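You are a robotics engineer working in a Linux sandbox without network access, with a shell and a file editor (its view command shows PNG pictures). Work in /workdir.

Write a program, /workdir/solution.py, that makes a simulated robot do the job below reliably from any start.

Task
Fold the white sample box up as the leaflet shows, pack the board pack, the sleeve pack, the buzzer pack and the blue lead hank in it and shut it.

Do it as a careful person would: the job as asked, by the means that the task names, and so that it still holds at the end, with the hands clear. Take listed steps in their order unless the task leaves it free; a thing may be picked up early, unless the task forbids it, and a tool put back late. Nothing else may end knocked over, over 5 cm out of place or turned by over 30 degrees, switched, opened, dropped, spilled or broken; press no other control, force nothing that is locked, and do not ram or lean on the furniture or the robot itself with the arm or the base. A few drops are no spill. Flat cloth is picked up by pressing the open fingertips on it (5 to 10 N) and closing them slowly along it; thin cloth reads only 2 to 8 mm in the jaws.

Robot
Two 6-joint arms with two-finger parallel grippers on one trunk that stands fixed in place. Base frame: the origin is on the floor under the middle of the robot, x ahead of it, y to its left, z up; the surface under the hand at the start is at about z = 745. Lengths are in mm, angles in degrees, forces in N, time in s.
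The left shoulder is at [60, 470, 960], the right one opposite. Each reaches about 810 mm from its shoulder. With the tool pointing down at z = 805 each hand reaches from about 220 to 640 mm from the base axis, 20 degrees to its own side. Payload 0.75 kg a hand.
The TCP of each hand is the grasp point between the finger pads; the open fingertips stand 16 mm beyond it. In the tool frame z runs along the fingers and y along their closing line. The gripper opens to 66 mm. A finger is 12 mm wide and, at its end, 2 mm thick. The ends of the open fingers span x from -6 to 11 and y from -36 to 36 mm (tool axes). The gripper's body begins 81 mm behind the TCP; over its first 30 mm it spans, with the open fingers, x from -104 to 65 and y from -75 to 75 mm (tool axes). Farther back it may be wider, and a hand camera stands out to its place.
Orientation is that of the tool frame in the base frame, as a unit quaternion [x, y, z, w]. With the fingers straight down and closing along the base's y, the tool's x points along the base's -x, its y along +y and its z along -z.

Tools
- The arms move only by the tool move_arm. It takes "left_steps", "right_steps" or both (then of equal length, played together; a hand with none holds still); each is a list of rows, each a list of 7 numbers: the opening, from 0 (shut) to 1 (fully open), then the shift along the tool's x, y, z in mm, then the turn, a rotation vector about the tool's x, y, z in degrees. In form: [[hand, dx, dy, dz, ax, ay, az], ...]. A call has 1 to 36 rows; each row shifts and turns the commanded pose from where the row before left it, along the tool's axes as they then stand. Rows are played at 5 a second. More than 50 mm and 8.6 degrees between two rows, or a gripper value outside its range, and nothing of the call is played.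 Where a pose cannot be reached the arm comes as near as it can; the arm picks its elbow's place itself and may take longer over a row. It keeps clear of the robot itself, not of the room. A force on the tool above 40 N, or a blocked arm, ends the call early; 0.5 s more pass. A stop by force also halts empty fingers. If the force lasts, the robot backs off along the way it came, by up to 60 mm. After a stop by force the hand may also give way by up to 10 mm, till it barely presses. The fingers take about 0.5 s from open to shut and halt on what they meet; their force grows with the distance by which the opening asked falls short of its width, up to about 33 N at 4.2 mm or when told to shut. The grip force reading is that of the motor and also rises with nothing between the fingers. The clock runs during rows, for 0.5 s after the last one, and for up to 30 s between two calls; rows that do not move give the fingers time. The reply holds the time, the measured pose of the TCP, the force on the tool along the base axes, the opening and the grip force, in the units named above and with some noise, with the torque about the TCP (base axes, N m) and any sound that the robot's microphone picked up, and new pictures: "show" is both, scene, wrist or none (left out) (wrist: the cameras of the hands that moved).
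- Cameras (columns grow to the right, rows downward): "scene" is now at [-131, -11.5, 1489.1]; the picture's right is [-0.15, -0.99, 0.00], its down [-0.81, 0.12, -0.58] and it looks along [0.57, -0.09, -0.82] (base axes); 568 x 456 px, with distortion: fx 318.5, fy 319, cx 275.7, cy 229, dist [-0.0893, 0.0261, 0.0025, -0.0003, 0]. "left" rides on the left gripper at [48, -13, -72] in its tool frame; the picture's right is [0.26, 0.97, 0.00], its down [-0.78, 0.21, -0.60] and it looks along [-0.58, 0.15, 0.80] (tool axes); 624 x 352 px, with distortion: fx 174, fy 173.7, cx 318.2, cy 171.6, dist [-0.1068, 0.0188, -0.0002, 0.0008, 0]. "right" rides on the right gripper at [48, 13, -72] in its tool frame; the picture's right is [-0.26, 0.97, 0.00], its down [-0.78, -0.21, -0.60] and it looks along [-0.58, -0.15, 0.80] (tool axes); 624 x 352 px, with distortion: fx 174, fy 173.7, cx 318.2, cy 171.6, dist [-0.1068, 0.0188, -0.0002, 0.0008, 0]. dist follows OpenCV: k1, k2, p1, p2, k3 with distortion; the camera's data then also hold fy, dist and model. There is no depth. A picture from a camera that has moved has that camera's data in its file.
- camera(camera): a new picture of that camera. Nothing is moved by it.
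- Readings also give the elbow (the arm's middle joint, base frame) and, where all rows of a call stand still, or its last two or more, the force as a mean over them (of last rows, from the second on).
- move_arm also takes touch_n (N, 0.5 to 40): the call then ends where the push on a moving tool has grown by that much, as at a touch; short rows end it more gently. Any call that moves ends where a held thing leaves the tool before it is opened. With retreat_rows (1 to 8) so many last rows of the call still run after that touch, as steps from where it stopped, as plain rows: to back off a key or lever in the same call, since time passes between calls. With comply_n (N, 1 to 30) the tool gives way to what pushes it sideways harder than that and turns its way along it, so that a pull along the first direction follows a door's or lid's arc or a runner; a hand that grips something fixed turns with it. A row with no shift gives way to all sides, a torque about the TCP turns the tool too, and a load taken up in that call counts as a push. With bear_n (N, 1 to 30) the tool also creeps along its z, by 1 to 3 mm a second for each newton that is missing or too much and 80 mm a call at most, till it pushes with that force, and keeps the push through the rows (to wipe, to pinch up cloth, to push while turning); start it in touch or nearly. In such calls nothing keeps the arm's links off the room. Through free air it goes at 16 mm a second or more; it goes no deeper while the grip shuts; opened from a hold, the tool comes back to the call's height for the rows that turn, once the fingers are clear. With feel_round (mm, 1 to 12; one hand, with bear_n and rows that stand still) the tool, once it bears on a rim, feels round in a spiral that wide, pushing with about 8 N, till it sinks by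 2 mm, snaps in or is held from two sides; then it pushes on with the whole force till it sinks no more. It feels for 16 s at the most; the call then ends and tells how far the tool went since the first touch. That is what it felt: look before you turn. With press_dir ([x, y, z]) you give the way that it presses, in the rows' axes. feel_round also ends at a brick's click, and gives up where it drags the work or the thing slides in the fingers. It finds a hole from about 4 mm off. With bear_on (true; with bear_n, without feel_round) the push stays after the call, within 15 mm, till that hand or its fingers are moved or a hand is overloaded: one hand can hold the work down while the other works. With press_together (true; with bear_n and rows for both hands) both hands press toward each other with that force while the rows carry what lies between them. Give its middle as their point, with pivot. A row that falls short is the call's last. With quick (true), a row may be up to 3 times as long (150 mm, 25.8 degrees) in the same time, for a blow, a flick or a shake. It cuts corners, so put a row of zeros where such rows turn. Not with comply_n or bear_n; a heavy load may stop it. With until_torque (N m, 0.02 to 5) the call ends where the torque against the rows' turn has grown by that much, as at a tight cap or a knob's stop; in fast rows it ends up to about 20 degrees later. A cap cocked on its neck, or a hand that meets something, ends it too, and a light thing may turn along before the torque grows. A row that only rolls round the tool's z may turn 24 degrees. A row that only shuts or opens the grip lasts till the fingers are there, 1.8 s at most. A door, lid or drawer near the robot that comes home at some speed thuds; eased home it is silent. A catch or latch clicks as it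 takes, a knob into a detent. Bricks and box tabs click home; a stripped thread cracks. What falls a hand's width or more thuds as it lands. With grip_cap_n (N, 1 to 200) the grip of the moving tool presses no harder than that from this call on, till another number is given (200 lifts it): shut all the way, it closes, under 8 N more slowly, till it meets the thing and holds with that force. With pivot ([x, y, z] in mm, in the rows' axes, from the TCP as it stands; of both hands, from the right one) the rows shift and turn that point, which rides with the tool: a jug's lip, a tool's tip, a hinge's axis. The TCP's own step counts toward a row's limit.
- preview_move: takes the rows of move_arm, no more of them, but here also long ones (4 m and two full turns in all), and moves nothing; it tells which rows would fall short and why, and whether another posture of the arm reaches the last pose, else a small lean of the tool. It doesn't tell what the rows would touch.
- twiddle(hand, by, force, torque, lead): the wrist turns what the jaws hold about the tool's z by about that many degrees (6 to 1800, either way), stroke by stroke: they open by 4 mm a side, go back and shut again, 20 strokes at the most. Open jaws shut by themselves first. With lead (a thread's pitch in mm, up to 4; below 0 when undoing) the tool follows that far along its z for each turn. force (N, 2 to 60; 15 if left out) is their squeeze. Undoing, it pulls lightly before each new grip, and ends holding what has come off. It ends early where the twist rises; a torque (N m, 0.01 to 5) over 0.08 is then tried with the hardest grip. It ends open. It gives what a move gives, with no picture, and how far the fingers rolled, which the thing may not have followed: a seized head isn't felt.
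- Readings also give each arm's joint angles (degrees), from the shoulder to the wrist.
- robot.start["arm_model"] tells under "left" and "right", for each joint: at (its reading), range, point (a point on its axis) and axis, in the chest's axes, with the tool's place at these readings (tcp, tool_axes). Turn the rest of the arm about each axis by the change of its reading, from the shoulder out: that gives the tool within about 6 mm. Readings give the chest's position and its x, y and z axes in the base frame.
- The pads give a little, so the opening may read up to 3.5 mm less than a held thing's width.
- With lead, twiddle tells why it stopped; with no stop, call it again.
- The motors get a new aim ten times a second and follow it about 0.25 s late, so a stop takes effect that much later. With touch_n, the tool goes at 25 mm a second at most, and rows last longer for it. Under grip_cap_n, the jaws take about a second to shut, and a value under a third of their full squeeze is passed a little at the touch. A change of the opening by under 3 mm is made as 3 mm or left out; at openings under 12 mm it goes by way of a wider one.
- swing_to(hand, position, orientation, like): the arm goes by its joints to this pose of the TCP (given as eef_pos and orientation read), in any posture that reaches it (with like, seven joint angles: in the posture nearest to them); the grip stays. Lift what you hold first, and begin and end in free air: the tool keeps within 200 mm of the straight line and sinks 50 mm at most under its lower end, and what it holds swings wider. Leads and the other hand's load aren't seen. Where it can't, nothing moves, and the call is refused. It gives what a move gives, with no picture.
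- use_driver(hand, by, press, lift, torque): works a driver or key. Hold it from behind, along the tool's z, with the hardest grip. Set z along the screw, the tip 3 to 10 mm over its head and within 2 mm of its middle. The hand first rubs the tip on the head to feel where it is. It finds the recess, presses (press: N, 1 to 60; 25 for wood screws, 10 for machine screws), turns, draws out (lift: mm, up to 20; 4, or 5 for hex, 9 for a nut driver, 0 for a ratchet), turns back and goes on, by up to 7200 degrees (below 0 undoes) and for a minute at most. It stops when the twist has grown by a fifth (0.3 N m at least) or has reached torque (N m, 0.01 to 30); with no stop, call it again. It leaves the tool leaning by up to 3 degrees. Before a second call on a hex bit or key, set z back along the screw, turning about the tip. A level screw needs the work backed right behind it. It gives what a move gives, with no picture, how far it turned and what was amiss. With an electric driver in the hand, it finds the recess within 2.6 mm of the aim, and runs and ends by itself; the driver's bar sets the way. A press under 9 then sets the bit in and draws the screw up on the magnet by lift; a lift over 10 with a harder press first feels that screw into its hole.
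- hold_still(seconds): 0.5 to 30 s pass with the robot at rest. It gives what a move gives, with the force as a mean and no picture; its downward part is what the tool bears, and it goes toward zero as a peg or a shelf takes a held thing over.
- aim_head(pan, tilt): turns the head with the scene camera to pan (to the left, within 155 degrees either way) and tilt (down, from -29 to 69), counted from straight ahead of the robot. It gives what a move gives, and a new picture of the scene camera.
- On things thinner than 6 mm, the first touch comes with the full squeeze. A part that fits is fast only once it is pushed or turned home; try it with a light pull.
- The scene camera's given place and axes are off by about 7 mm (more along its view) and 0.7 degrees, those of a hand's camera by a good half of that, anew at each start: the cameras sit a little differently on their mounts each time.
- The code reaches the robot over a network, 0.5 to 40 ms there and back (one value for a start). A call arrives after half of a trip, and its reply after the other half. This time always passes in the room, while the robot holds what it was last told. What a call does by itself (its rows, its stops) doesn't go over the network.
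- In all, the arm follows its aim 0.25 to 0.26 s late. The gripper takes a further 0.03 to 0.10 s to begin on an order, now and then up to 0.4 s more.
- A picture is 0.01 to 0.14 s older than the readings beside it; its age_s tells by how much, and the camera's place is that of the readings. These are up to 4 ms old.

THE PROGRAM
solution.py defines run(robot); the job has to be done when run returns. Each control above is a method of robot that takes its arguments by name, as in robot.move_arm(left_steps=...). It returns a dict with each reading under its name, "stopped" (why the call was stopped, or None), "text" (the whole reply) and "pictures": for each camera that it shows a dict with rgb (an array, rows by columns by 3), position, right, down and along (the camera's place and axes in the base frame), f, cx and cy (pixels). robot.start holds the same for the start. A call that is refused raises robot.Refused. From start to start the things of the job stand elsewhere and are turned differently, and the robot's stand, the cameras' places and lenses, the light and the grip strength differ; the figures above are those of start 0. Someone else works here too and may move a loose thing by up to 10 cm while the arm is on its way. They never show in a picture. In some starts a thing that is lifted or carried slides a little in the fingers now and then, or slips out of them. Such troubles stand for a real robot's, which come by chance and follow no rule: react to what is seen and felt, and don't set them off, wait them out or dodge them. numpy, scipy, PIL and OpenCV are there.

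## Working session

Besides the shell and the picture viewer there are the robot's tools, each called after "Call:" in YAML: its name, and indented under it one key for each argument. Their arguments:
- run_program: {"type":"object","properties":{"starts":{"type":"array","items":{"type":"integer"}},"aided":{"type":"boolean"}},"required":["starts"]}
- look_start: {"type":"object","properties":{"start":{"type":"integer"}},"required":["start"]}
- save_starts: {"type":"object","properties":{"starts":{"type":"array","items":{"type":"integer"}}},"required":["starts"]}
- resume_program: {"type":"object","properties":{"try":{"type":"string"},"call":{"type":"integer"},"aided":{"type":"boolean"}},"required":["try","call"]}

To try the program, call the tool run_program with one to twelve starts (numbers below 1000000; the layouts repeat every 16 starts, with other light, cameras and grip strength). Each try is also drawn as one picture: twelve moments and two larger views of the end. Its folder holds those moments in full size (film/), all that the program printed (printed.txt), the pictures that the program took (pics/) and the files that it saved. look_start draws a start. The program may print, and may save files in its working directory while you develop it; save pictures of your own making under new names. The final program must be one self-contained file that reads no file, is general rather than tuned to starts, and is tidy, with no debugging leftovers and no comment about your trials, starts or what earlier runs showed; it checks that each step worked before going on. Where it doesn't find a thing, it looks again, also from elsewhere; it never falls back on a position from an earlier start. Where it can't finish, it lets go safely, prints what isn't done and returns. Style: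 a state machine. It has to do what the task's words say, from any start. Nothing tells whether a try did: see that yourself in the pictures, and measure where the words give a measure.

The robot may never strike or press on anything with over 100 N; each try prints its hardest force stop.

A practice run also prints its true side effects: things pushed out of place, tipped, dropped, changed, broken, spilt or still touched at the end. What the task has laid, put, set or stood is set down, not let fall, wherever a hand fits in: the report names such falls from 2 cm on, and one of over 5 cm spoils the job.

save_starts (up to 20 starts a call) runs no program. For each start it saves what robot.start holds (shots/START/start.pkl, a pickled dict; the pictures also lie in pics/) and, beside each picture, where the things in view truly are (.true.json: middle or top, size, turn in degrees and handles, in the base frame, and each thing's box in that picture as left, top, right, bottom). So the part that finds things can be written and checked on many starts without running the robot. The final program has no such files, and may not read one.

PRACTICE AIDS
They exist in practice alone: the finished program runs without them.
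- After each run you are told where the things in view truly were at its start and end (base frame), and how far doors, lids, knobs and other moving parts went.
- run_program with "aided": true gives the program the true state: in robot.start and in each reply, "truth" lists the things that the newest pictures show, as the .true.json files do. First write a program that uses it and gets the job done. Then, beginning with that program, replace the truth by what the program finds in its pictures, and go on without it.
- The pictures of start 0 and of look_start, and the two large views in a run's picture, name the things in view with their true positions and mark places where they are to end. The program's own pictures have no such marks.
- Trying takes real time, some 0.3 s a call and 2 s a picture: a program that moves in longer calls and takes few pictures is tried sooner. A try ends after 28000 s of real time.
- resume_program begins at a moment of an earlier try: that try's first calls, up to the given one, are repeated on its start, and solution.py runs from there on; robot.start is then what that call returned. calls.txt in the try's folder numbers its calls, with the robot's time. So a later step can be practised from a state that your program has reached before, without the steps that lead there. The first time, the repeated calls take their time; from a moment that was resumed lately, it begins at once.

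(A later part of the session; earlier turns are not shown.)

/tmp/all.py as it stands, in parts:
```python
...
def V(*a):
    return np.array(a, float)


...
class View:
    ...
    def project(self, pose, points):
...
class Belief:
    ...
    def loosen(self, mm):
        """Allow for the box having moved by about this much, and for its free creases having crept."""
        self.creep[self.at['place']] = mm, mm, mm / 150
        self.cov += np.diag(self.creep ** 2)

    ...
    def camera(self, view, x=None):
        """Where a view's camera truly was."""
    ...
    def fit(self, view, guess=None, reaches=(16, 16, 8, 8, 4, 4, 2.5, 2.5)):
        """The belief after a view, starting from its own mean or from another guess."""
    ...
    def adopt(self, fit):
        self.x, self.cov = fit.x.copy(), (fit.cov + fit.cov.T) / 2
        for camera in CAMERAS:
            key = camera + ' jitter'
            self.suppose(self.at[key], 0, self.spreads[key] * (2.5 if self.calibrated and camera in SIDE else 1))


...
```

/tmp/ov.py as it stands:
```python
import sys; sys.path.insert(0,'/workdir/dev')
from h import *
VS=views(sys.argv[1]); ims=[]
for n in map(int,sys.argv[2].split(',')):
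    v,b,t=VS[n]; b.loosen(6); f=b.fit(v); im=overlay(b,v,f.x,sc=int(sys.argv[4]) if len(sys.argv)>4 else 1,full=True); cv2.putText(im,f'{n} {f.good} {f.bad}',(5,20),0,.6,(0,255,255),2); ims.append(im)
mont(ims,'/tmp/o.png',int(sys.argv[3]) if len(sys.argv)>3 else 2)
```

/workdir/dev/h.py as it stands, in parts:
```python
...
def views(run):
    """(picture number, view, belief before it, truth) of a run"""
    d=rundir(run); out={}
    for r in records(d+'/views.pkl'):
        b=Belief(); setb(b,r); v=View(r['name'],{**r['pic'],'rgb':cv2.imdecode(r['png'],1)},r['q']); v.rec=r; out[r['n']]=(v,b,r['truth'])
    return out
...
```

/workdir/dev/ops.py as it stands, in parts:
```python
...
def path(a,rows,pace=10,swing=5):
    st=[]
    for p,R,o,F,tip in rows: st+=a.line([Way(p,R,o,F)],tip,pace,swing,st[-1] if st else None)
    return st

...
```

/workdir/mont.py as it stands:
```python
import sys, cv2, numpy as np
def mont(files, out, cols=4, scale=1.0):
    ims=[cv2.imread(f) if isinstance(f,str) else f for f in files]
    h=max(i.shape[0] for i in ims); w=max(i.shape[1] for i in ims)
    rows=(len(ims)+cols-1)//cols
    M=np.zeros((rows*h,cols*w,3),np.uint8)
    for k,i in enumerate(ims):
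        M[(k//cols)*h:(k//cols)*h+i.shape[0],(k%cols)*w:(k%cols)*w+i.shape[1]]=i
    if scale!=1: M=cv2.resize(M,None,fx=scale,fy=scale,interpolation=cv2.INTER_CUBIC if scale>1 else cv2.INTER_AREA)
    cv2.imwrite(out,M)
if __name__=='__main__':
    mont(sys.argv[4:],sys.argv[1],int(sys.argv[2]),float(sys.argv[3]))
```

Call:
run_program:
  starts: [0,1,3,4,5,6,7,8]
  aided: true

```text
start 0: the program ran to its end; ended at 837 s after 340 calls; force stops 1, the hardest at 40 N; side effects: none; picture: runs/054_start0/film.png
truly, at the start (base frame, mm): white sample box middle [323.0, 157.0, 746.0], turned -15.0 degrees; board pack middle [537.0, -38.0, 755.0], turned 11.0 degrees; white sample box inside top [324.0, 158.0, 748.0], turned -15.0 degrees; sleeve pack middle [432.0, -53.0, 754.0], turned 56.0 degrees; buzzer pack middle [495.0, -153.0, 754.0], turned -14.0 degrees; blue lead hank middle [323.0, -251.0, 755.0], turned 108.0 degrees; white sample box right side middle [431.0, 127.0, 746.0], turned to 0.0 degrees (shut 90.0, open 0.0); white sample box right back ear middle [459.0, 228.0, 746.0], turned to 0.0 degrees (shut 90.0, open 0.0); white sample box right front ear middle [403.0, 26.0, 746.0], turned to -0.0 degrees (shut 90.0, open 0.0); white sample box back wall middle [351.0, 258.0, 746.0], turned to -0.0 degrees (shut 90.0, open 0.0); white sample box front wall middle [295.0, 56.0, 746.0], turned to -0.0 degrees (shut 90.0, open 0.0); white sample box wall top middle [288.0, 28.0, 746.0], turned to -0.0 degrees (shut 90.0, open 0.0); white sample box left side middle [215.0, 187.0, 746.0], turned to -0.0 degrees (shut 90.0, open 0.0); white sample box inner wall middle [280.0, 1.0, 746.0], turned to -0.0 degrees (shut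 90.0, open 0.0); white sample box right lid wing middle [476.0, 330.0, 746.0], turned to 0.0 degrees (shut 90.0, open 0.0); white sample box left back ear middle [243.0, 287.0, 746.0], turned to 0.0 degrees (shut 90.0, open 0.0)
truly, at the end (base frame, mm): white sample box middle [374.0, -18.0, 746.0], turned -1.0 degrees; board pack middle [413.0, 13.0, 758.0], turned 0.0 degrees; white sample box inside top [374.0, -16.0, 748.0], turned -1.0 degrees; sleeve pack middle [340.0, 15.0, 757.0], turned -1.0 degrees; blue lead hank middle [337.0, -42.0, 758.0], turned 180.0 degrees; white sample box wall top middle [373.0, -94.0, 798.0], turned to 77.0 degrees (shut 90.0, open 0.0); white sample box left front ear middle [316.0, -93.0, 772.0], turned to 89.6 degrees (shut 90.0, open 0.0); white sample box front wall middle [373.0, -97.0, 772.0], turned to 89.6 degrees (shut 90.0, open 0.0); white sample box inner wall middle [373.0, -90.0, 774.0], turned to 102.0 degrees (shut 90.0, open 0.0); white sample box left back ear middle [317.0, 59.0, 772.0], turned to 89.4 degrees (shut 90.0, open 0.0); white sample box back wall middle [375.0, 62.0, 772.0], turned to 87.6 degrees (shut 90.0, open 0.0); leaflet middle [676.0, 252.0, 878.0], turned -100.0 degrees; white sample box right back ear middle [433.0, 57.0, 772.0], turned to 89.5 degrees (shut 90.0, open 0.0)
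truly, parts that move: white sample box right side turns from 90 (shut) to 0 (open) degrees: 0 at the start, 0 to 151.6 on the way, 89.8 at the end; white sample box right back ear turns from 90 (shut) to 0 (open) degrees: 0 at the start, -48.1 to 147.2 on the way, 89.5 at the end; white sample box right front ear turns from 90 (shut) to 0 (open) degrees: -0 at the start, -48.1 to 148.1 on the way, 89.6 at the end; white sample box back wall turns from 90 (shut) to 0 (open) degrees: -0 at the start, -1 to 90.5 on the way, 87.6 at the end; white sample box front wall turns from 90 (shut) to 0 (open) degrees: -0 at the start, -2.5 to 90.2 on the way, 89.6 at the end; white sample box wall top turns from 90 (shut) to 0 (open) degrees: -0 at the start, -0.2 to 83.6 on the way, 77 at the end; white sample box left side turns from 90 (shut) to 0 (open) degrees: -0 at the start, -0 to 155 on the way, 89.7 at the end; white sample box inner wall turns from 90 (shut) to 0 (open) degrees: -0 at the start, -0 to 111 on the way, 102 at the end
TROUBLE in sides call 104: a move ended early: stopped in row 9 (left hand): the force on the tool passed its limit at 40 N (the readings are from after the stop); the commanded pose is now the measured one [1220, 1205, 1128, 790, 784]
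ended at finished t 837 calls 340 real 480

start 1: the program ran to its end; ended at 836 s after 345 calls; force stops 0; side effects: none; picture: runs/054_start1/film.png
truly, at the start (base frame, mm): white sample box middle [377.0, 215.0, 746.0], turned 32.0 degrees; board pack middle [427.0, -55.0, 755.0], turned -7.0 degrees; white sample box inside top [376.0, 216.0, 748.0], turned 32.0 degrees; sleeve pack middle [313.0, -139.0, 754.0], turned -118.0 degrees; buzzer pack middle [570.0, 3.0, 754.0], turned 9.0 degrees; blue lead hank middle [410.0, -147.0, 755.0], turned 127.0 degrees; white sample box right side middle [473.0, 274.0, 746.0], turned to -0.0 degrees (shut 90.0, open 0.0); white sample box right back ear middle [418.0, 362.0, 746.0], turned to 0.0 degrees (shut 90.0, open 0.0); white sample box back wall middle [322.0, 304.0, 746.0], turned to -0.0 degrees (shut 90.0, open 0.0); white sample box right front ear middle [528.0, 185.0, 746.0], turned to -0.0 degrees (shut 90.0, open 0.0); white sample box right lid wing middle [354.0, 445.0, 746.0], turned to 0.0 degrees (shut 90.0, open 0.0); leaflet middle [714.0, 234.0, 878.0], turned -90.0 degrees; white sample box front wall middle [432.0, 126.0, 746.0], turned to -0.0 degrees (shut 90.0, open 0.0); white sample box lid middle [270.0, 389.0, 746.0], turned to -0.0 degrees (shut 90.0, open 0.0); white sample box wall top middle [448.0, 101.0, 746.0], turned to -0.0 degrees (shut 90.0, open 0.0); white sample box left side middle [282.0, 156.0, 746.0], turned to 0.0 degrees (shut 90.0, open 0.0)
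truly, at the end (base frame, mm): white sample box middle [380.0, -18.0, 746.0], turned 0.0 degrees; white sample box inside top [380.0, -16.0, 748.0], turned 0.0 degrees; white sample box wall top middle [381.0, -94.0, 798.0], turned to 76.8 degrees (shut 90.0, open 0.0); white sample box front wall middle [381.0, -97.0, 772.0], turned to 89.6 degrees (shut 90.0, open 0.0); white sample box inner wall middle [381.0, -90.0, 774.0], turned to 102.2 degrees (shut 90.0, open 0.0); white sample box lid flap middle [380.0, -86.0, 772.0], turned to 85.6 degrees (shut 90.0, open 0.0); white sample box back wall middle [380.0, 62.0, 772.0], turned to 87.6 degrees (shut 90.0, open 0.0)
truly, parts that move: white sample box right side turns from 90 (shut) to 0 (open) degrees: -0 at the start, -0 to 148.9 on the way, 89.7 at the end; white sample box right back ear turns from 90 (shut) to 0 (open) degrees: 0 at the start, -37.6 to 147 on the way, 89.4 at the end; white sample box back wall turns from 90 (shut) to 0 (open) degrees: -0 at the start, -0.7 to 90.5 on the way, 87.6 at the end; white sample box right front ear turns from 90 (shut) to 0 (open) degrees: -0 at the start, -37.7 to 147.7 on the way, 89.6 at the end; white sample box right lid wing turns from 90 (shut) to 0 (open) degrees: 0 at the start, 0 to 146 on the way, 88 at the end; white sample box front wall turns from 90 (shut) to 0 (open) degrees: -0 at the start, -3 to 90 on the way, 89.6 at the end; white sample box lid turns from 90 (shut) to 0 (open) degrees: -0 at the start, -1.2 to 94.2 on the way, 94.2 at the end; white sample box wall top turns from 90 (shut) to 0 (open) degrees: -0 at the start, -0.2 to 89.8 on the way, 76.8 at the end
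TROUBLE in flap call 257: a move ended early: row 16 (row 16: the arm would meet the other arm; short by 2.0 mm and 3.0 degrees) [1532, 790, 784]
ended at finished t 836 calls 345 real 468

start 3: the program ran to its end; ended at 770 s after 329 calls; force stops 1, the hardest at 40 N; side effects: none; picture: runs/054_start3/film.png
truly, at the start (base frame, mm): white sample box middle [496.0, 202.0, 746.0], turned -4.0 degrees; board pack middle [576.0, -38.0, 755.0], turned -151.0 degrees; white sample box inside top [496.0, 204.0, 748.0], turned -4.0 degrees; sleeve pack middle [391.0, -178.0, 754.0], turned 65.0 degrees; buzzer pack middle [554.0, -271.0, 754.0], turned 6.0 degrees; blue lead hank middle [474.0, -107.0, 755.0], turned 128.0 degrees; white sample box left front ear middle [376.0, 105.0, 746.0], turned to -0.0 degrees (shut 90.0, open 0.0); white sample box left side middle [384.0, 210.0, 746.0], turned to -0.0 degrees (shut 90.0, open 0.0); white sample box front wall middle [488.0, 97.0, 746.0], turned to -0.0 degrees (shut 90.0, open 0.0); white sample box wall top middle [486.0, 68.0, 746.0], turned to -0.0 degrees (shut 90.0, open 0.0); white sample box inner wall middle [484.0, 40.0, 746.0], turned to -0.0 degrees (shut 90.0, open 0.0); white sample box left back ear middle [391.0, 314.0, 746.0], turned to 0.0 degrees (shut 90.0, open 0.0); white sample box back wall middle [503.0, 306.0, 746.0], turned to -0.0 degrees (shut 90.0, open 0.0); white sample box right front ear middle [600.0, 89.0, 746.0], turned to -0.0 degrees (shut 90.0, open 0.0); white sample box right side middle [608.0, 194.0, 746.0], turned to -0.0 degrees (shut 90.0, open 0.0); white sample box left lid wing middle [409.0, 416.0, 746.0], turned to 0.0 degrees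 (shut 90.0, open 0.0)
truly, at the end (base frame, mm): white sample box middle [397.0, -10.0, 746.0], turned -2.0 degrees; board pack middle [437.0, 20.0, 758.0], turned 176.0 degrees; white sample box inside top [397.0, -9.0, 748.0], turned -2.0 degrees; sleeve pack middle [361.0, 22.0, 757.0], turned -3.0 degrees; buzzer pack middle [443.0, -34.0, 757.0], turned -1.0 degrees; blue lead hank middle [362.0, -30.0, 758.0], turned 178.0 degrees; white sample box lid flap middle [403.0, 172.0, 925.0], turned to 53.5 degrees (shut 90.0, open 0.0); white sample box left lid wing middle [319.0, 133.0, 853.0], turned to 88.0 degrees (shut 90.0, open 0.0); white sample box lid middle [402.0, 146.0, 841.0], turned to 27.1 degrees (shut 90.0, open 0.0); white sample box right lid wing middle [485.0, 128.0, 853.0], turned to 86.5 degrees (shut 90.0, open 0.0); white sample box wall top middle [395.0, -86.0, 798.0], turned to 78.0 degrees (shut 90.0, open 0.0); white sample box front wall middle [395.0, -90.0, 772.0], turned to 89.6 degrees (shut 90.0, open 0.0); white sample box back wall middle [400.0, 90.0, 761.0], turned to 34.6 degrees (shut 90.0, open 0.0); white sample box left back ear middle [342.0, 70.0, 772.0], turned to 85.2 degrees (shut 90.0, open 0.0); white sample box inner wall middle [395.0, -82.0, 774.0], turned to 101.1 degrees (shut 90.0, open 0.0); white sample box right back ear middle [458.0, 65.0, 772.0], turned to 87.9 degrees (shut 90.0, open 0.0)
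truly, parts that move: white sample box left front ear turns from 90 (shut) to 0 (open) degrees: -0 at the start, -57.8 to 142.3 on the way, 89.6 at the end; white sample box left side turns from 90 (shut) to 0 (open) degrees: -0 at the start, -0 to 154.4 on the way, 89.7 at the end; white sample box front wall turns from 90 (shut) to 0 (open) degrees: -0 at the start, -2.6 to 90.5 on the way, 89.6 at the end; white sample box wall top turns from 90 (shut) to 0 (open) degrees: -0 at the start, -0.2 to 94.1 on the way, 78 at the end; white sample box inner wall turns from 90 (shut) to 0 (open) degrees: -0 at the start, -0 to 110.2 on the way, 101.1 at the end; white sample box left back ear turns from 90 (shut) to 0 (open) degrees: 0 at the start, -57.7 to 143.6 on the way, 85.2 at the end; white sample box back wall turns from 90 (shut) to 0 (open) degrees: -0 at the start, -0.8 to 36 on the way, 34.6 at the end; white sample box right front ear turns from 90 (shut) to 0 (open) degrees: -0 at the start, -47.3 to 147 on the way, 89.6 at the end
TROUBLE in roll call 172: a move ended early: stopped in row 2 (left hand): the force on the tool passed its limit at 40 N (the readings are from after the stop); the commanded pose is now the measured one [1401, 909, 790, 784]
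TROUBLE in fill call 318: the blue lead hank is not in the box [1575, 1566]
ended at fill t 770 calls 329 real 445

start 4: the program ran to its end; ended at 792 s after 349 calls; force stops 0; side effects: none; picture: runs/054_start4/film.png
truly, at the start (base frame, mm): white sample box middle [375.0, 219.0, 746.0], turned 20.0 degrees; board pack middle [312.0, -40.0, 755.0], turned 61.0 degrees; white sample box inside top [375.0, 220.0, 748.0], turned 20.0 degrees; sleeve pack middle [549.0, -122.0, 754.0], turned 86.0 degrees; buzzer pack middle [477.0, -52.0, 754.0], turned -164.0 degrees; blue lead hank middle [338.0, -173.0, 755.0], turned -64.0 degrees; white sample box front wall middle [412.0, 121.0, 746.0], turned to -0.0 degrees (shut 90.0, open 0.0); white sample box wall top middle [422.0, 93.0, 746.0], turned to -0.0 degrees (shut 90.0, open 0.0); white sample box left side middle [270.0, 180.0, 746.0], turned to 0.0 degrees (shut 90.0, open 0.0); white sample box left front ear middle [307.0, 81.0, 746.0], turned to -0.0 degrees (shut 90.0, open 0.0); white sample box inner wall middle [432.0, 67.0, 746.0], turned to -0.0 degrees (shut 90.0, open 0.0); white sample box right side middle [480.0, 258.0, 746.0], turned to -0.0 degrees (shut 90.0, open 0.0); white sample box right front ear middle [517.0, 159.0, 746.0], turned to -0.0 degrees (shut 90.0, open 0.0); white sample box back wall middle [339.0, 317.0, 746.0], turned to -0.0 degrees (shut 90.0, open 0.0); white sample box left back ear middle [234.0, 277.0, 746.0], turned to 0.0 degrees (shut 90.0, open 0.0); white sample box right back ear middle [444.0, 356.0, 746.0], turned to 0.0 degrees (shut 90.0, open 0.0)
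truly, at the end (base frame, mm): white sample box middle [371.0, -16.0, 746.0], turned -1.0 degrees; board pack middle [420.0, 12.0, 758.0], turned -1.0 degrees; white sample box inside top [371.0, -15.0, 748.0], turned -1.0 degrees; sleeve pack middle [336.0, 15.0, 757.0], turned -2.0 degrees; buzzer pack middle [411.0, -39.0, 757.0], turned 179.0 degrees; blue lead hank middle [334.0, -42.0, 758.0], turned -1.0 degrees; white sample box lid flap middle [373.0, 157.0, 930.0], turned to 54.4 degrees (shut 90.0, open 0.0); white sample box left lid wing middle [290.0, 120.0, 857.0], turned to 88.2 degrees (shut 90.0, open 0.0); white sample box lid middle [373.0, 135.0, 845.0], turned to 25.1 degrees (shut 90.0, open 0.0); white sample box right lid wing middle [455.0, 117.0, 857.0], turned to 88.2 degrees (shut 90.0, open 0.0); white sample box wall top middle [370.0, -92.0, 798.0], turned to 76.7 degrees (shut 90.0, open 0.0); white sample box front wall middle [370.0, -96.0, 772.0], turned to 89.6 degrees (shut 90.0, open 0.0); white sample box inner wall middle [370.0, -89.0, 774.0], turned to 102.3 degrees (shut 90.0, open 0.0); white sample box back wall middle [372.0, 83.0, 763.0], turned to 39.0 degrees (shut 90.0, open 0.0); white sample box left back ear middle [313.0, 62.0, 772.0], turned to 85.6 degrees (shut 90.0, open 0.0); white sample box right back ear middle [430.0, 60.0, 772.0], turned to 87.5 degrees (shut 90.0, open 0.0)
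truly, parts that move: white sample box front wall turns from 90 (shut) to 0 (open) degrees: -0 at the start, -3.3 to 90.3 on the way, 89.6 at the end; white sample box wall top turns from 90 (shut) to 0 (open) degrees: -0 at the start, -0.2 to 91 on the way, 76.7 at the end; white sample box left side turns from 90 (shut) to 0 (open) degrees: 0 at the start, 0 to 156.1 on the way, 89.5 at the end; white sample box left front ear turns from 90 (shut) to 0 (open) degrees: -0 at the start, -63.3 to 142.7 on the way, 89.6 at the end; white sample box inner wall turns from 90 (shut) to 0 (open) degrees: -0 at the start, -0 to 110.8 on the way, 102.3 at the end; white sample box right side turns from 90 (shut) to 0 (open) degrees: -0 at the start, -0 to 152.6 on the way, 89.8 at the end; white sample box right front ear turns from 90 (shut) to 0 (open) degrees: -0 at the start, -51.5 to 149.1 on the way, 89.6 at the end; white sample box back wall turns from 90 (shut) to 0 (open) degrees: -0 at the start, -1 to 39.1 on the way, 39 at the end
TROUBLE in fill call 313: the blue lead hank is not in the box [1575, 1566]
TROUBLE in fill call 338: the blue lead hank is not found [1575, 1555, 973, 942]
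ended at fill t 792 calls 349 real 451

start 5: the program ran to its end; ended at 619 s after 241 calls; force stops 1, the hardest at 40 N; side effects: none; picture: runs/054_start5/film.png
truly, at the start (base frame, mm): white sample box middle [328.0, 86.0, 746.0], turned 12.0 degrees; board pack middle [330.0, -187.0, 755.0], turned 115.0 degrees; white sample box inside top [327.0, 88.0, 748.0], turned 12.0 degrees; sleeve pack middle [494.0, -329.0, 754.0], turned 46.0 degrees; buzzer pack middle [497.0, -119.0, 754.0], turned -140.0 degrees; blue lead hank middle [318.0, -301.0, 755.0], turned -18.0 degrees; white sample box front wall middle [350.0, -16.0, 746.0], turned to -0.0 degrees (shut 90.0, open 0.0); white sample box left front ear middle [240.0, -40.0, 746.0], turned to -0.0 degrees (shut 90.0, open 0.0); white sample box left side middle [218.0, 63.0, 746.0], turned to 0.0 degrees (shut 90.0, open 0.0); white sample box wall top middle [356.0, -44.0, 746.0], turned to -0.0 degrees (shut 90.0, open 0.0); white sample box inner wall middle [362.0, -72.0, 746.0], turned to -0.0 degrees (shut 90.0, open 0.0); white sample box right front ear middle [459.0, 7.0, 746.0], turned to -0.0 degrees (shut 90.0, open 0.0); white sample box back wall middle [306.0, 189.0, 746.0], turned to -0.0 degrees (shut 90.0, open 0.0); white sample box left back ear middle [197.0, 165.0, 746.0], turned to 0.0 degrees (shut 90.0, open 0.0); white sample box right side middle [438.0, 110.0, 746.0], turned to -0.0 degrees (shut 90.0, open 0.0); white sample box right back ear middle [416.0, 212.0, 746.0], turned to 0.0 degrees (shut 90.0, open 0.0)
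truly, at the end (base frame, mm): white sample box middle [386.0, 31.0, 746.0], turned -4.0 degrees; board pack middle [330.0, -187.0, 755.0], turned 115.0 degrees; white sample box inside top [386.0, 32.0, 748.0], turned -4.0 degrees; sleeve pack middle [494.0, -329.0, 754.0], turned 46.0 degrees; buzzer pack middle [408.0, -284.0, 754.0], turned -180.0 degrees; blue lead hank middle [318.0, -301.0, 755.0], turned -18.0 degrees; white sample box lid flap middle [400.0, 220.0, 931.0], turned to -2.1 degrees (shut 90.0, open 0.0); white sample box left lid wing middle [313.0, 170.0, 856.0], turned to 88.8 degrees (shut 90.0, open 0.0); white sample box lid middle [397.0, 180.0, 845.0], turned to 28.2 degrees (shut 90.0, open 0.0); white sample box right lid wing middle [478.0, 158.0, 856.0], turned to 87.0 degrees (shut 90.0, open 0.0); white sample box left back ear middle [333.0, 113.0, 772.0], turned to 85.8 degrees (shut 90.0, open 0.0); white sample box back wall middle [393.0, 130.0, 762.0], turned to 37.4 degrees (shut 90.0, open 0.0); white sample box right back ear middle [450.0, 103.0, 773.0], turned to 88.1 degrees (shut 90.0, open 0.0); white sample box wall top middle [380.0, -45.0, 798.0], turned to 78.5 degrees (shut 90.0, open 0.0); white sample box left front ear middle [323.0, -41.0, 772.0], turned to 89.6 degrees (shut 90.0, open 0.0); white sample box front wall middle [380.0, -48.0, 772.0], turned to 89.6 degrees (shut 90.0, open 0.0)
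truly, parts that move: white sample box front wall turns from 90 (shut) to 0 (open) degrees: -0 at the start, -2.6 to 89.8 on the way, 89.6 at the end; white sample box left front ear turns from 90 (shut) to 0 (open) degrees: -0 at the start, -57 to 142.8 on the way, 89.6 at the end; white sample box left side turns from 90 (shut) to 0 (open) degrees: 0 at the start, 0 to 154.2 on the way, 89.8 at the end; white sample box wall top turns from 90 (shut) to 0 (open) degrees: -0 at the start, -0.2 to 88.8 on the way, 78.5 at the end; white sample box inner wall turns from 90 (shut) to 0 (open) degrees: -0 at the start, -0 to 106.5 on the way, 100.5 at the end; white sample box right front ear turns from 90 (shut) to 0 (open) degrees: -0 at the start, -34.2 to 147.4 on the way, 89.6 at the end; white sample box back wall turns from 90 (shut) to 0 (open) degrees: -0 at the start, -0.6 to 37.4 on the way, 37.4 at the end; white sample box left back ear turns from 90 (shut) to 0 (open) degrees: 0 at the start, -56.9 to 142.6 on the way, 85.8 at the end
TROUBLE in sides call 70: a move ended early: stopped in row 15 (left hand): the force on the tool passed its limit at 40 N (the readings are from after the stop); the commanded pose is now the measured one [1220, 1207, 1117, 790, 784]
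TROUBLE in flap call 230: the left arm does not reach [404. 221. 895.] [1532, 790, 711]
ended at flap t 619 calls 241 real 351

start 6: the program ran to its end; ended at 690 s after 276 calls; force stops 0; side effects: none; picture: runs/054_start6/film.png
truly, at the start (base frame, mm): white sample box middle [463.0, 254.0, 746.0], turned 30.0 degrees; board pack middle [422.0, -187.0, 755.0], turned -51.0 degrees; white sample box inside top [462.0, 255.0, 748.0], turned 30.0 degrees; sleeve pack middle [350.0, -21.0, 754.0], turned 14.0 degrees; buzzer pack middle [475.0, -27.0, 754.0], turned -137.0 degrees; blue lead hank middle [601.0, -42.0, 755.0], turned -11.0 degrees; white sample box left side middle [366.0, 197.0, 746.0], turned to 0.0 degrees (shut 90.0, open 0.0); white sample box left front ear middle [419.0, 107.0, 746.0], turned to -0.0 degrees (shut 90.0, open 0.0); white sample box left back ear middle [314.0, 287.0, 746.0], turned to 0.0 degrees (shut 90.0, open 0.0); white sample box front wall middle [516.0, 163.0, 746.0], turned to -0.0 degrees (shut 90.0, open 0.0); white sample box wall top middle [530.0, 139.0, 746.0], turned to -0.0 degrees (shut 90.0, open 0.0); white sample box back wall middle [410.0, 344.0, 746.0], turned to -0.0 degrees (shut 90.0, open 0.0); white sample box inner wall middle [545.0, 114.0, 746.0], turned to -0.0 degrees (shut 90.0, open 0.0); white sample box left lid wing middle [270.0, 382.0, 746.0], turned to 0.0 degrees (shut 90.0, open 0.0); white sample box lid middle [360.0, 430.0, 746.0], turned to -0.0 degrees (shut 90.0, open 0.0); white sample box right side middle [560.0, 311.0, 746.0], turned to -0.0 degrees (shut 90.0, open 0.0)
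truly, at the end (base frame, mm): white sample box middle [392.0, 34.0, 746.0], turned -4.0 degrees; board pack middle [422.0, -187.0, 755.0], turned -51.0 degrees; white sample box inside top [392.0, 35.0, 748.0], turned -4.0 degrees; sleeve pack middle [358.0, -282.0, 754.0], turned 0.0 degrees; buzzer pack middle [450.0, -284.0, 754.0], turned -178.0 degrees; blue lead hank middle [520.0, -212.0, 755.0], turned 1.0 degrees; white sample box lid flap middle [404.0, 216.0, 936.0], turned to -3.3 degrees (shut 90.0, open 0.0); white sample box left lid wing middle [318.0, 168.0, 859.0], turned to 88.2 degrees (shut 90.0, open 0.0); white sample box lid middle [402.0, 179.0, 848.0], turned to 26.9 degrees (shut 90.0, open 0.0); white sample box right lid wing middle [484.0, 157.0, 859.0], turned to 87.0 degrees (shut 90.0, open 0.0); white sample box left back ear middle [339.0, 115.0, 772.0], turned to 86.1 degrees (shut 90.0, open 0.0); white sample box back wall middle [399.0, 132.0, 763.0], turned to 40.8 degrees (shut 90.0, open 0.0); white sample box right back ear middle [455.0, 106.0, 772.0], turned to 87.7 degrees (shut 90.0, open 0.0); white sample box wall top middle [387.0, -42.0, 798.0], turned to 78.8 degrees (shut 90.0, open 0.0); white sample box left side middle [306.0, 39.0, 772.0], turned to 89.8 degrees (shut 90.0, open 0.0); white sample box left front ear middle [330.0, -38.0, 772.0], turned to 89.6 degrees (shut 90.0, open 0.0)
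truly, parts that move: white sample box left side turns from 90 (shut) to 0 (open) degrees: 0 at the start, 0 to 156.3 on the way, 89.8 at the end; white sample box left front ear turns from 90 (shut) to 0 (open) degrees: -0 at the start, -63.8 to 143.4 on the way, 89.6 at the end; white sample box left back ear turns from 90 (shut) to 0 (open) degrees: 0 at the start, -63.8 to 144 on the way, 86.1 at the end; white sample box front wall turns from 90 (shut) to 0 (open) degrees: -0 at the start, -2 to 90 on the way, 89.6 at the end; white sample box wall top turns from 90 (shut) to 0 (open) degrees: -0 at the start, -0.2 to 86.2 on the way, 78.8 at the end; white sample box back wall turns from 90 (shut) to 0 (open) degrees: -0 at the start, -0.4 to 40.8 on the way, 40.8 at the end; white sample box inner wall turns from 90 (shut) to 0 (open) degrees: -0 at the start, -0.1 to 109.8 on the way, 100.2 at the end; white sample box left lid wing turns from 90 (shut) to 0 (open) degrees: 0 at the start, 0 to 147.6 on the way, 88.2 at the end
TROUBLE in flap call 245: the left arm does not reach [403. 217. 904.] [1532, 790, 711]
TROUBLE in flap call 265: the left arm does not reach [406. 217. 902.] [1532, 790, 711]
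ended at flap t 690 calls 276 real 378

start 7: the program ran to its end; ended at 783 s after 301 calls; force stops 0; side effects: none; picture: runs/054_start7/film.png
truly, at the start (base frame, mm): white sample box middle [449.0, 90.0, 746.0], turned -29.0 degrees; board pack middle [575.0, -375.0, 755.0], turned 55.0 degrees; white sample box inside top [450.0, 92.0, 748.0], turned -29.0 degrees; sleeve pack middle [345.0, -306.0, 754.0], turned 106.0 degrees; buzzer pack middle [543.0, -116.0, 754.0], turned 150.0 degrees; blue lead hank middle [551.0, -270.0, 755.0], turned -45.0 degrees; white sample box left front ear middle [300.0, 54.0, 746.0], turned to -0.0 degrees (shut 90.0, open 0.0); white sample box left side middle [351.0, 145.0, 746.0], turned to -0.0 degrees (shut 90.0, open 0.0); white sample box front wall middle [398.0, -1.0, 746.0], turned to -0.0 degrees (shut 90.0, open 0.0); white sample box wall top middle [384.0, -26.0, 746.0], turned to -0.0 degrees (shut 90.0, open 0.0); white sample box inner wall middle [370.0, -51.0, 746.0], turned to -0.0 degrees (shut 90.0, open 0.0); white sample box left back ear middle [403.0, 236.0, 746.0], turned to 0.0 degrees (shut 90.0, open 0.0); white sample box back wall middle [501.0, 181.0, 746.0], turned to -0.0 degrees (shut 90.0, open 0.0); white sample box right front ear middle [495.0, -56.0, 746.0], turned to -0.0 degrees (shut 90.0, open 0.0); white sample box right side middle [547.0, 35.0, 746.0], turned to 0.0 degrees (shut 90.0, open 0.0); white sample box right back ear middle [598.0, 126.0, 746.0], turned to 0.0 degrees (shut 90.0, open 0.0)
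truly, at the end (base frame, mm): white sample box middle [379.0, -25.0, 746.0], turned -1.0 degrees; board pack middle [415.0, 8.0, 758.0], turned -1.0 degrees; white sample box inside top [379.0, -23.0, 748.0], turned -1.0 degrees; sleeve pack middle [347.0, 4.0, 757.0], turned 179.0 degrees; buzzer pack middle [418.0, -49.0, 757.0], turned 179.0 degrees; blue lead hank middle [341.0, -48.0, 758.0], turned -2.0 degrees; white sample box wall top middle [377.0, -101.0, 798.0], turned to 76.7 degrees (shut 90.0, open 0.0); white sample box left front ear middle [320.0, -100.0, 772.0], turned to 89.6 degrees (shut 90.0, open 0.0); white sample box front wall middle [377.0, -104.0, 772.0], turned to 89.6 degrees (shut 90.0, open 0.0); white sample box inner wall middle [377.0, -97.0, 774.0], turned to 102.3 degrees (shut 90.0, open 0.0); white sample box lid flap middle [377.0, -93.0, 775.0], turned to 86.6 degrees (shut 90.0, open 0.0); white sample box left back ear middle [323.0, 52.0, 772.0], turned to 89.5 degrees (shut 90.0, open 0.0); white sample box back wall middle [381.0, 55.0, 772.0], turned to 87.5 degrees (shut 90.0, open 0.0)
truly, parts that move: white sample box left front ear turns from 90 (shut) to 0 (open) degrees: -0 at the start, -62.5 to 143.1 on the way, 89.6 at the end; white sample box left side turns from 90 (shut) to 0 (open) degrees: -0 at the start, -0 to 155.9 on the way, 90 at the end; white sample box front wall turns from 90 (shut) to 0 (open) degrees: -0 at the start, -3.1 to 90.2 on the way, 89.6 at the end; white sample box wall top turns from 90 (shut) to 0 (open) degrees: -0 at the start, -0.2 to 87.9 on the way, 76.7 at the end; white sample box inner wall turns from 90 (shut) to 0 (open) degrees: -0 at the start, -0 to 110.8 on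 the way, 102.3 at the end; white sample box left back ear turns from 90 (shut) to 0 (open) degrees: 0 at the start, -62.5 to 144.5 on the way, 89.5 at the end; white sample box back wall turns from 90 (shut) to 0 (open) degrees: -0 at the start, -0.6 to 90.5 on the way, 87.5 at the end; white sample box right front ear turns from 90 (shut) to 0 (open) degrees: -0 at the start, -46.9 to 147.8 on the way, 89.6 at the end
ended at finished t 782 calls 301 real 443

start 8: the program ran to its end; ended at 829 s after 334 calls; force stops 0; side effects: none; picture: runs/054_start8/film.png
truly, at the start (base frame, mm): white sample box middle [457.0, 166.0, 746.0], turned -14.0 degrees; board pack middle [540.0, -97.0, 755.0], turned 174.0 degrees; white sample box inside top [458.0, 168.0, 748.0], turned -14.0 degrees; sleeve pack middle [388.0, -183.0, 754.0], turned -146.0 degrees; buzzer pack middle [385.0, -70.0, 754.0], turned 26.0 degrees; blue lead hank middle [543.0, -192.0, 755.0], turned 62.0 degrees; white sample box left front ear middle [323.0, 93.0, 746.0], turned to -0.0 degrees (shut 90.0, open 0.0); white sample box left side middle [349.0, 194.0, 746.0], turned to 0.0 degrees (shut 90.0, open 0.0); white sample box front wall middle [431.0, 65.0, 746.0], turned to -0.0 degrees (shut 90.0, open 0.0); white sample box wall top middle [424.0, 37.0, 746.0], turned to -0.0 degrees (shut 90.0, open 0.0); white sample box inner wall middle [417.0, 9.0, 746.0], turned to -0.0 degrees (shut 90.0, open 0.0); white sample box left back ear middle [375.0, 295.0, 746.0], turned to 0.0 degrees (shut 90.0, open 0.0); white sample box right front ear middle [540.0, 37.0, 746.0], turned to -0.0 degrees (shut 90.0, open 0.0); white sample box back wall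 middle [483.0, 268.0, 746.0], turned to -0.0 degrees (shut 90.0, open 0.0); white sample box right side middle [566.0, 139.0, 746.0], turned to 0.0 degrees (shut 90.0, open 0.0); white sample box right back ear middle [592.0, 240.0, 746.0], turned to 0.0 degrees (shut 90.0, open 0.0)
truly, at the end (base frame, mm): white sample box middle [380.0, -17.0, 746.0], turned -2.0 degrees; board pack middle [419.0, 15.0, 758.0], turned 179.0 degrees; white sample box inside top [381.0, -15.0, 748.0], turned -2.0 degrees; sleeve pack middle [346.0, 11.0, 757.0], turned 178.0 degrees; buzzer pack middle [420.0, -39.0, 757.0], turned -1.0 degrees; blue lead hank middle [348.0, -42.0, 758.0], turned -2.0 degrees; white sample box wall top middle [378.0, -93.0, 798.0], turned to 77.4 degrees (shut 90.0, open 0.0); white sample box left front ear middle [321.0, -91.0, 772.0], turned to 89.6 degrees (shut 90.0, open 0.0); white sample box front wall middle [378.0, -96.0, 772.0], turned to 89.6 degrees (shut 90.0, open 0.0); white sample box inner wall middle [379.0, -89.0, 774.0], turned to 101.6 degrees (shut 90.0, open 0.0); white sample box left back ear middle [324.0, 61.0, 772.0], turned to 89.6 degrees (shut 90.0, open 0.0); white sample box back wall middle [383.0, 63.0, 772.0], turned to 89.6 degrees (shut 90.0, open 0.0)
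truly, parts that move: white sample box left front ear turns from 90 (shut) to 0 (open) degrees: -0 at the start, -57.9 to 141.6 on the way, 89.6 at the end; white sample box left side turns from 90 (shut) to 0 (open) degrees: 0 at the start, 0 to 154.4 on the way, 89.3 at the end; white sample box front wall turns from 90 (shut) to 0 (open) degrees: -0 at the start, -3.4 to 90.1 on the way, 89.6 at the end; white sample box wall top turns from 90 (shut) to 0 (open) degrees: -0 at the start, -0.2 to 88.3 on the way, 77.4 at the end; white sample box inner wall turns from 90 (shut) to 0 (open) degrees: -0 at the start, -0.1 to 110.8 on the way, 101.6 at the end; white sample box left back ear turns from 90 (shut) to 0 (open) degrees: 0 at the start, -57.8 to 144.1 on the way, 89.6 at the end; white sample box right front ear turns from 90 (shut) to 0 (open) degrees: -0 at the start, -46.3 to 147.5 on the way, 89.6 at the end; white sample box back wall turns from 90 (shut) to 0 (open) degrees: -0 at the start, -0.8 to 90.5 on the way, 89.6 at the end
TROUBLE in clear call 44: a move ended early: stopped in row 6 (right hand): the held thing left the tool; the commanded pose is now the measured one [1188, 1030, 1015, 790, 784]
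ended at finished t 829 calls 334 real 472
```

View /workdir/runs/054_start8/film.png

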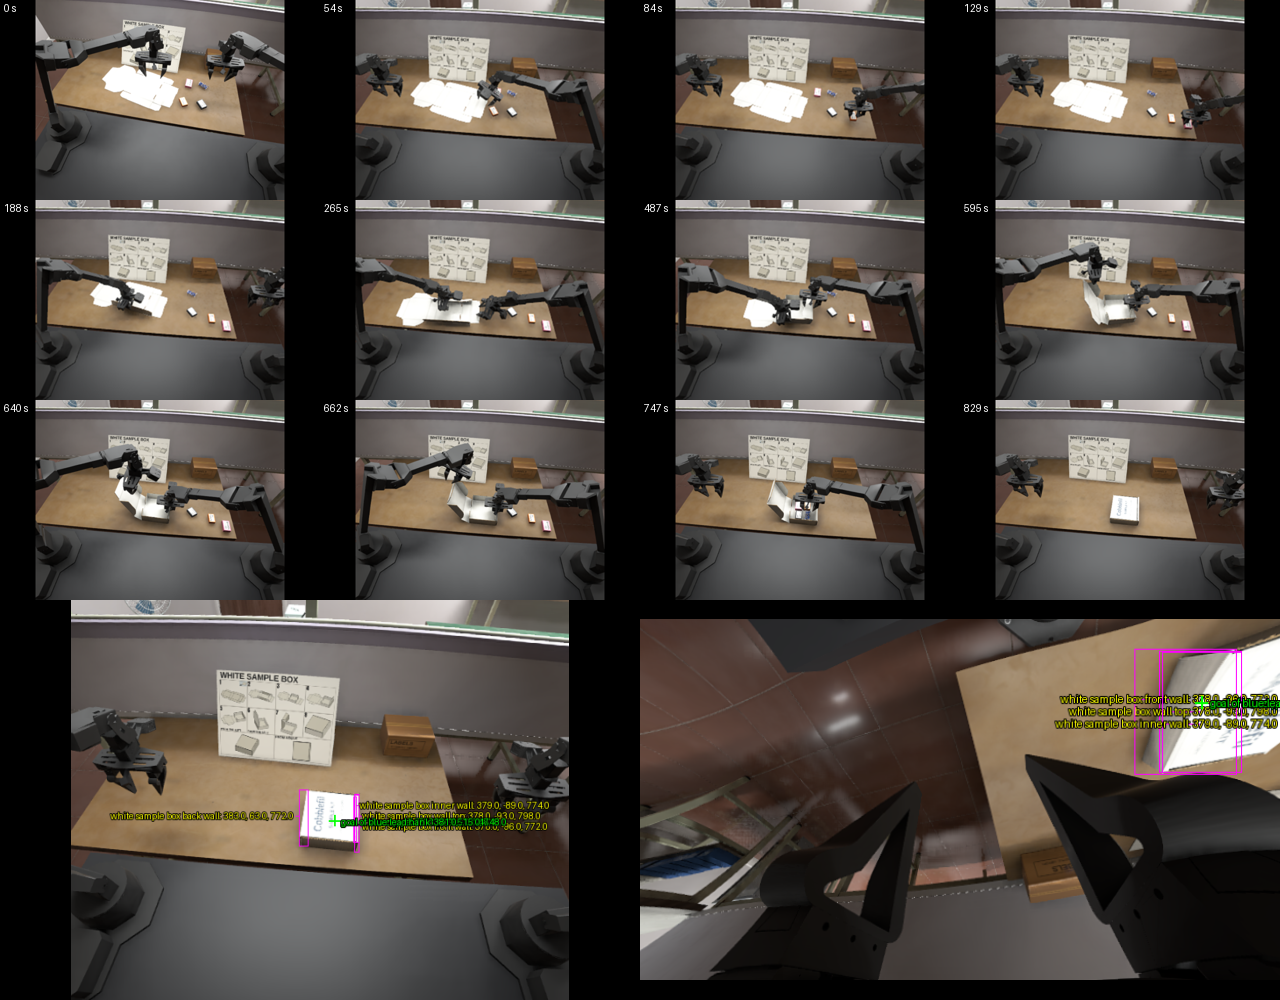

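```bash
cd /workdir && for s in 3 4; do echo "--- $s"; grep -n -A1 "check_in\|blue l" runs/054_start$s/log.txt | tail -24 | cut -c1-200; done; cat dev/ov.py
```

```text
--- 3
26-    sleeve 0.54 at [ 397.5 -174.5] 68 err [6.5 3.5] 2 tilt 0 z 754.0
--
28:    blue l 0.61 at [ 476.  -103.5] 130 err [2.  3.5] 2 tilt 0 z 755.0
29-[32] pick:990 r [  -3.6 -308.4   35. ] lag [ 2.2 -1.7  0.9] o 65.9 F 7 
--
53:    blue l 0.50 at [ 382.5 -299.5] 172 err [2.5 2.5] -6 tilt 0 z 755.0
54-    sleeve 0.55 at [ 397.5 -174.5] 68 err [6.5 3.5] 2 tilt 0 z 754.0
--
279:[285] check_in:1546 SEE right (75, 1) [401.8 -11.8   0.1] err [2.4 2.8 0.4] fw=90/90 bw=38/36 lid=26/28 flap=53/54 rs=89/90 rbe=88/88 rfe=87/90 rw=88/86 ls=89/90 lbe=88/86 lfe=88/90 lw=89/88
280-    board  0.53 at [440.3  20.2] 176 err [1.3 3.2] -2 tilt 0 z 758.0
--
291:[296] check_in:1546 SEE right (128, 2) [399.5  -9.4  -1.3] err [2.1 2.8 0.4] fw=90/90 bw=37/34 lid=26/27 flap=53/54 rs=90/90 rbe=88/88 rfe=87/90 rw=88/86 ls=89/90 lbe=88/85 lfe=88/90 lw=89/88
292-    sleeve 0.34 at [448.5 -38.9] 90 err [ 87.5 -58.9] -88 tilt 0 z 757.0
--
303:[307] check_in:1546 SEE right (62, 6) [400.8  -7.4  -0.5] err [3.4 2.8 1.2] fw=90/90 bw=35/35 lid=24/27 flap=53/54 rs=90/90 rbe=88/88 rfe=87/90 rw=88/86 ls=89/90 lbe=88/85 lfe=88/90 lw=89/88
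304-    buzzer 0.25 at [388.3 -14.4] 0 err [-54.7  19.6] 1 tilt 0 z 757.0
--
306:    blue l 0.54 at [ 382. -300.] 0 err [2. 2.] 1 tilt 0 z 755.0
307-[310] pick:990 r [ -15.4 -294.    36.3] lag [-0.9  1.2 -0.4] o 65.9 F 7 ls=90 rs=90 fw=90 bw?=35 lid=27 flap=54 lw=88 rw?=86
--
315:[318] check_in:1546 SEE right (89, 1) [399.2  -6.9  -1.4] err [1.8 3.3 0.3] fw=90/90 bw=35/35 lid=24/27 flap=53/54 rs=90/90 rbe=88/88 rfe=87/90 rw=88/86 ls=89/90 lbe=88/85 lfe=88/90 lw=89/88
316:    blue l 0.00 at [ 277.2 -118.9] 126 err [-84.8 -88.9] -52 tilt 0 z 758.0
317:TROUBLE in fill call 318: the blue lead hank is not in the box [1575, 1566]
318-[319] step:1660 peek [399.2  -6.9  -1.4] err [1.8 3.3 0.3] fw=90/90 bw=35/35 lid=24/27 flap=53/54 rs=90/90 rbe=88/88 rfe=87/90 rw=88/86 ls=89/90 lbe=88/85 lfe=88/90 lw=89/88
--- 4
309-    buzzer 0.25 at [359.  -22.2] 176 err [-53.   15.8] -4 tilt 0 z 757.0
--
311:    blue l 0.58 at [ 343.  -172.5] 117 err [5.  0.5] 1 tilt 0 z 755.0
312-[305] pick:990 r [ -30.5 -162.7   37. ] lag [-0.3  2.  -0.9] o 66.1 F 6 ls=90 rs=90 fw=90 bw=39 lid?=26 flap=54 lw?=88 rw?=88
--
320:[313] check_in:1546 SEE right (122, 2) [375.8 -14.6  -0.7] err [ 5.   1.4 -0. ] fw=90/90 bw=38/39 lid=26/26 flap=53/54 rs=90/90 rbe=88/88 rfe=88/90 rw=88/88 ls=88/90 lbe=87/86 lfe=87/90 lw=88/88
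321:    blue l 0.00 at [ 253.8 -126.6] 108 err [-80.2 -84.6] -71 tilt 0 z 758.0
322:TROUBLE in fill call 313: the blue lead hank is not in the box [1575, 1566]
323-[314] step:1660 peek [375.8 -14.6  -0.7] err [ 5.   1.4 -0. ] fw=90/90 bw=38/39 lid=26/26 flap=53/54 rs=90/90 rbe=88/88 rfe=88/90 rw=88/88 ls=88/90 lbe=87/86 lfe=87/90 lw=88/88
--
337:[328] check_in:1546 SEE right (125, 0) [376.1 -14.7  -0.8] err [ 5.3  1.3 -0.1] fw=90/90 bw=37/39 lid=28/25 flap=53/54 rs=89/90 rbe=88/88 rfe=88/90 rw=88/88 ls=88/90 lbe=87/86 lfe=87/90 lw=88/88
338:    blue l 0.10 at [384.6  -0.7] 166 err [50.6 41.3] -12 tilt 0 z 758.0
339-[329] park:797 r [ -79.  -416.2  215.3] lag [-0.9 -0.4 -0.1] o 66.1 F 12 ls?=90 rs?=90 fw=90 bw=39 lid=25 flap=54 lw=88 rw=88
340:    blue l 0.01 at [598.  93.] 53 err [264. 135.] 54 tilt 0 z 758.0
341-[331] seek:939 r [ -12.8 -246.   151. ] lag [ 0.3  0.4 -0.8] o 66.1 F 13 ls=90 rs=90 fw=90 bw?=39 lid=25 flap=54 lw=88 rw?=88
342:    blue l 0.00 at [518.  13.] 90 err [184.  55.] -89 tilt 0 z 758.0
343-[333] seek:939 r [  86.4 -184.9  149.1] lag [0.2 0.9 1. ] o 66.1 F 17 ls=90 rs=90 fw=90 bw?=39 lid?=25 flap=54 lw=88 rw=88
344:    blue l 0.04 at [600.5 100.5] 98 err [266.5 142.5] -82 tilt 0 z 758.0
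345-[335] seek:939 r [ 84.2 -53.9 148.5] lag [ 0.5 -0.1  1.7] o 66.1 F 28 ls=90 rs=90 fw=90 bw=39 lid=25 flap?=54 lw?=88 rw=88
346:    blue l 0.08 at [555.5  60.5] 60 err [221.5 102.5] 61 tilt 0 z 758.0
347-[337] seek:939 r [ -14.2 -106.3  149.2] lag [-0.3  0.7  1. ] o 66.1 F 19 ls=90 rs=90 fw=90 bw=39 lid?=25 flap?=54 lw=88 rw=88
348:    blue l 0.03 at [508.  100.5] 112 err [174.  142.5] -66 tilt 0 z 758.0
349:TROUBLE in fill call 338: the blue lead hank is not found [1575, 1555, 973, 942]
350-[339] step:1660 peek [376.1 -14.7  -0.8] err [ 5.3  1.3 -0.1] fw=90/90 bw=37/39 lid=28/25 flap=53/54 rs=89/90 rbe=88/88 rfe=88/90 rw=88/88 ls=88/90 lbe=87/86 lfe=87/90 lw=88/88
import sys; sys.path.insert(0,'/workdir/dev')
from h import *
# ov.py RUN:n,n RUN:n ... [c=cols] [s=scale] [crop]
opt=dict(a.split('=') for a in sys.argv[1:] if '=' in a); ims=[]; sc=int(opt.get('s',2))
for a in sys.argv[1:]:
    if ':' not in a: continue
    run,ns=a.split(':'); VS=views(run)
    for n in map(int,ns.split(',')):
        v,b,t=VS[n]; b.loosen(int(opt.get("l",5))); f=b.fit(v); x=b.x if opt.get('raw') else f.x; im=overlay(b,v,x,sc=sc,full=True)
        if not opt.get('whole'):
            uv=v.project(b.camera(v,x),b.rim(x)); c=np.clip((uv.min(0)+uv.max(0))/2,0,None); W,H=(300,220) if v.name=='scene' else (400,300)
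            x0=int(np.clip(c[0]-W/2,0,v.width-W)); y0=int(np.clip(c[1]-H/2,0,v.height-H)); im=im[y0*sc:(y0+H)*sc,x0*sc:(x0+W)*sc].copy()
        cv2.putText(im,f'{n} {f.good} {f.bad}',(5,20),0,.6,(0,255,255),2); ims.append(im)
mont(ims,'/tmp/o.png',int(opt.get('c',2)))
```

```bash
cd /workdir && cat > dev/inb.py <<'EOF'
import sys; sys.path.insert(0,'/workdir/dev')
from h import *
ims=[]
for run in sys.argv[1:]:
    VS=views(run); L=[(n,v,b,t) for n,(v,b,t) in VS.items() if v.rec['site'].startswith('check_in')]
    for n,v,b,t in L[:4]:
        b.loosen(5); f=b.fit(v); b.adopt(f)
        c=v.project(b.camera(v),V(*b['place'][:2],760)); x0=int(np.clip(c[0]-110,0,v.width-220)); y0=int(np.clip(c[1]-90,0,v.height-180))
        ims.append(cv2.resize(v.rgb[y0:y0+180,x0:x0+220,::-1],None,fx=1.5,fy=1.5,interpolation=cv2.INTER_CUBIC))
mont(ims,'/tmp/o.png',4)
EOF
python3 dev/inb.py 054_start3 054_start4 054_start0 054_start8
```

```text
(no output)
```

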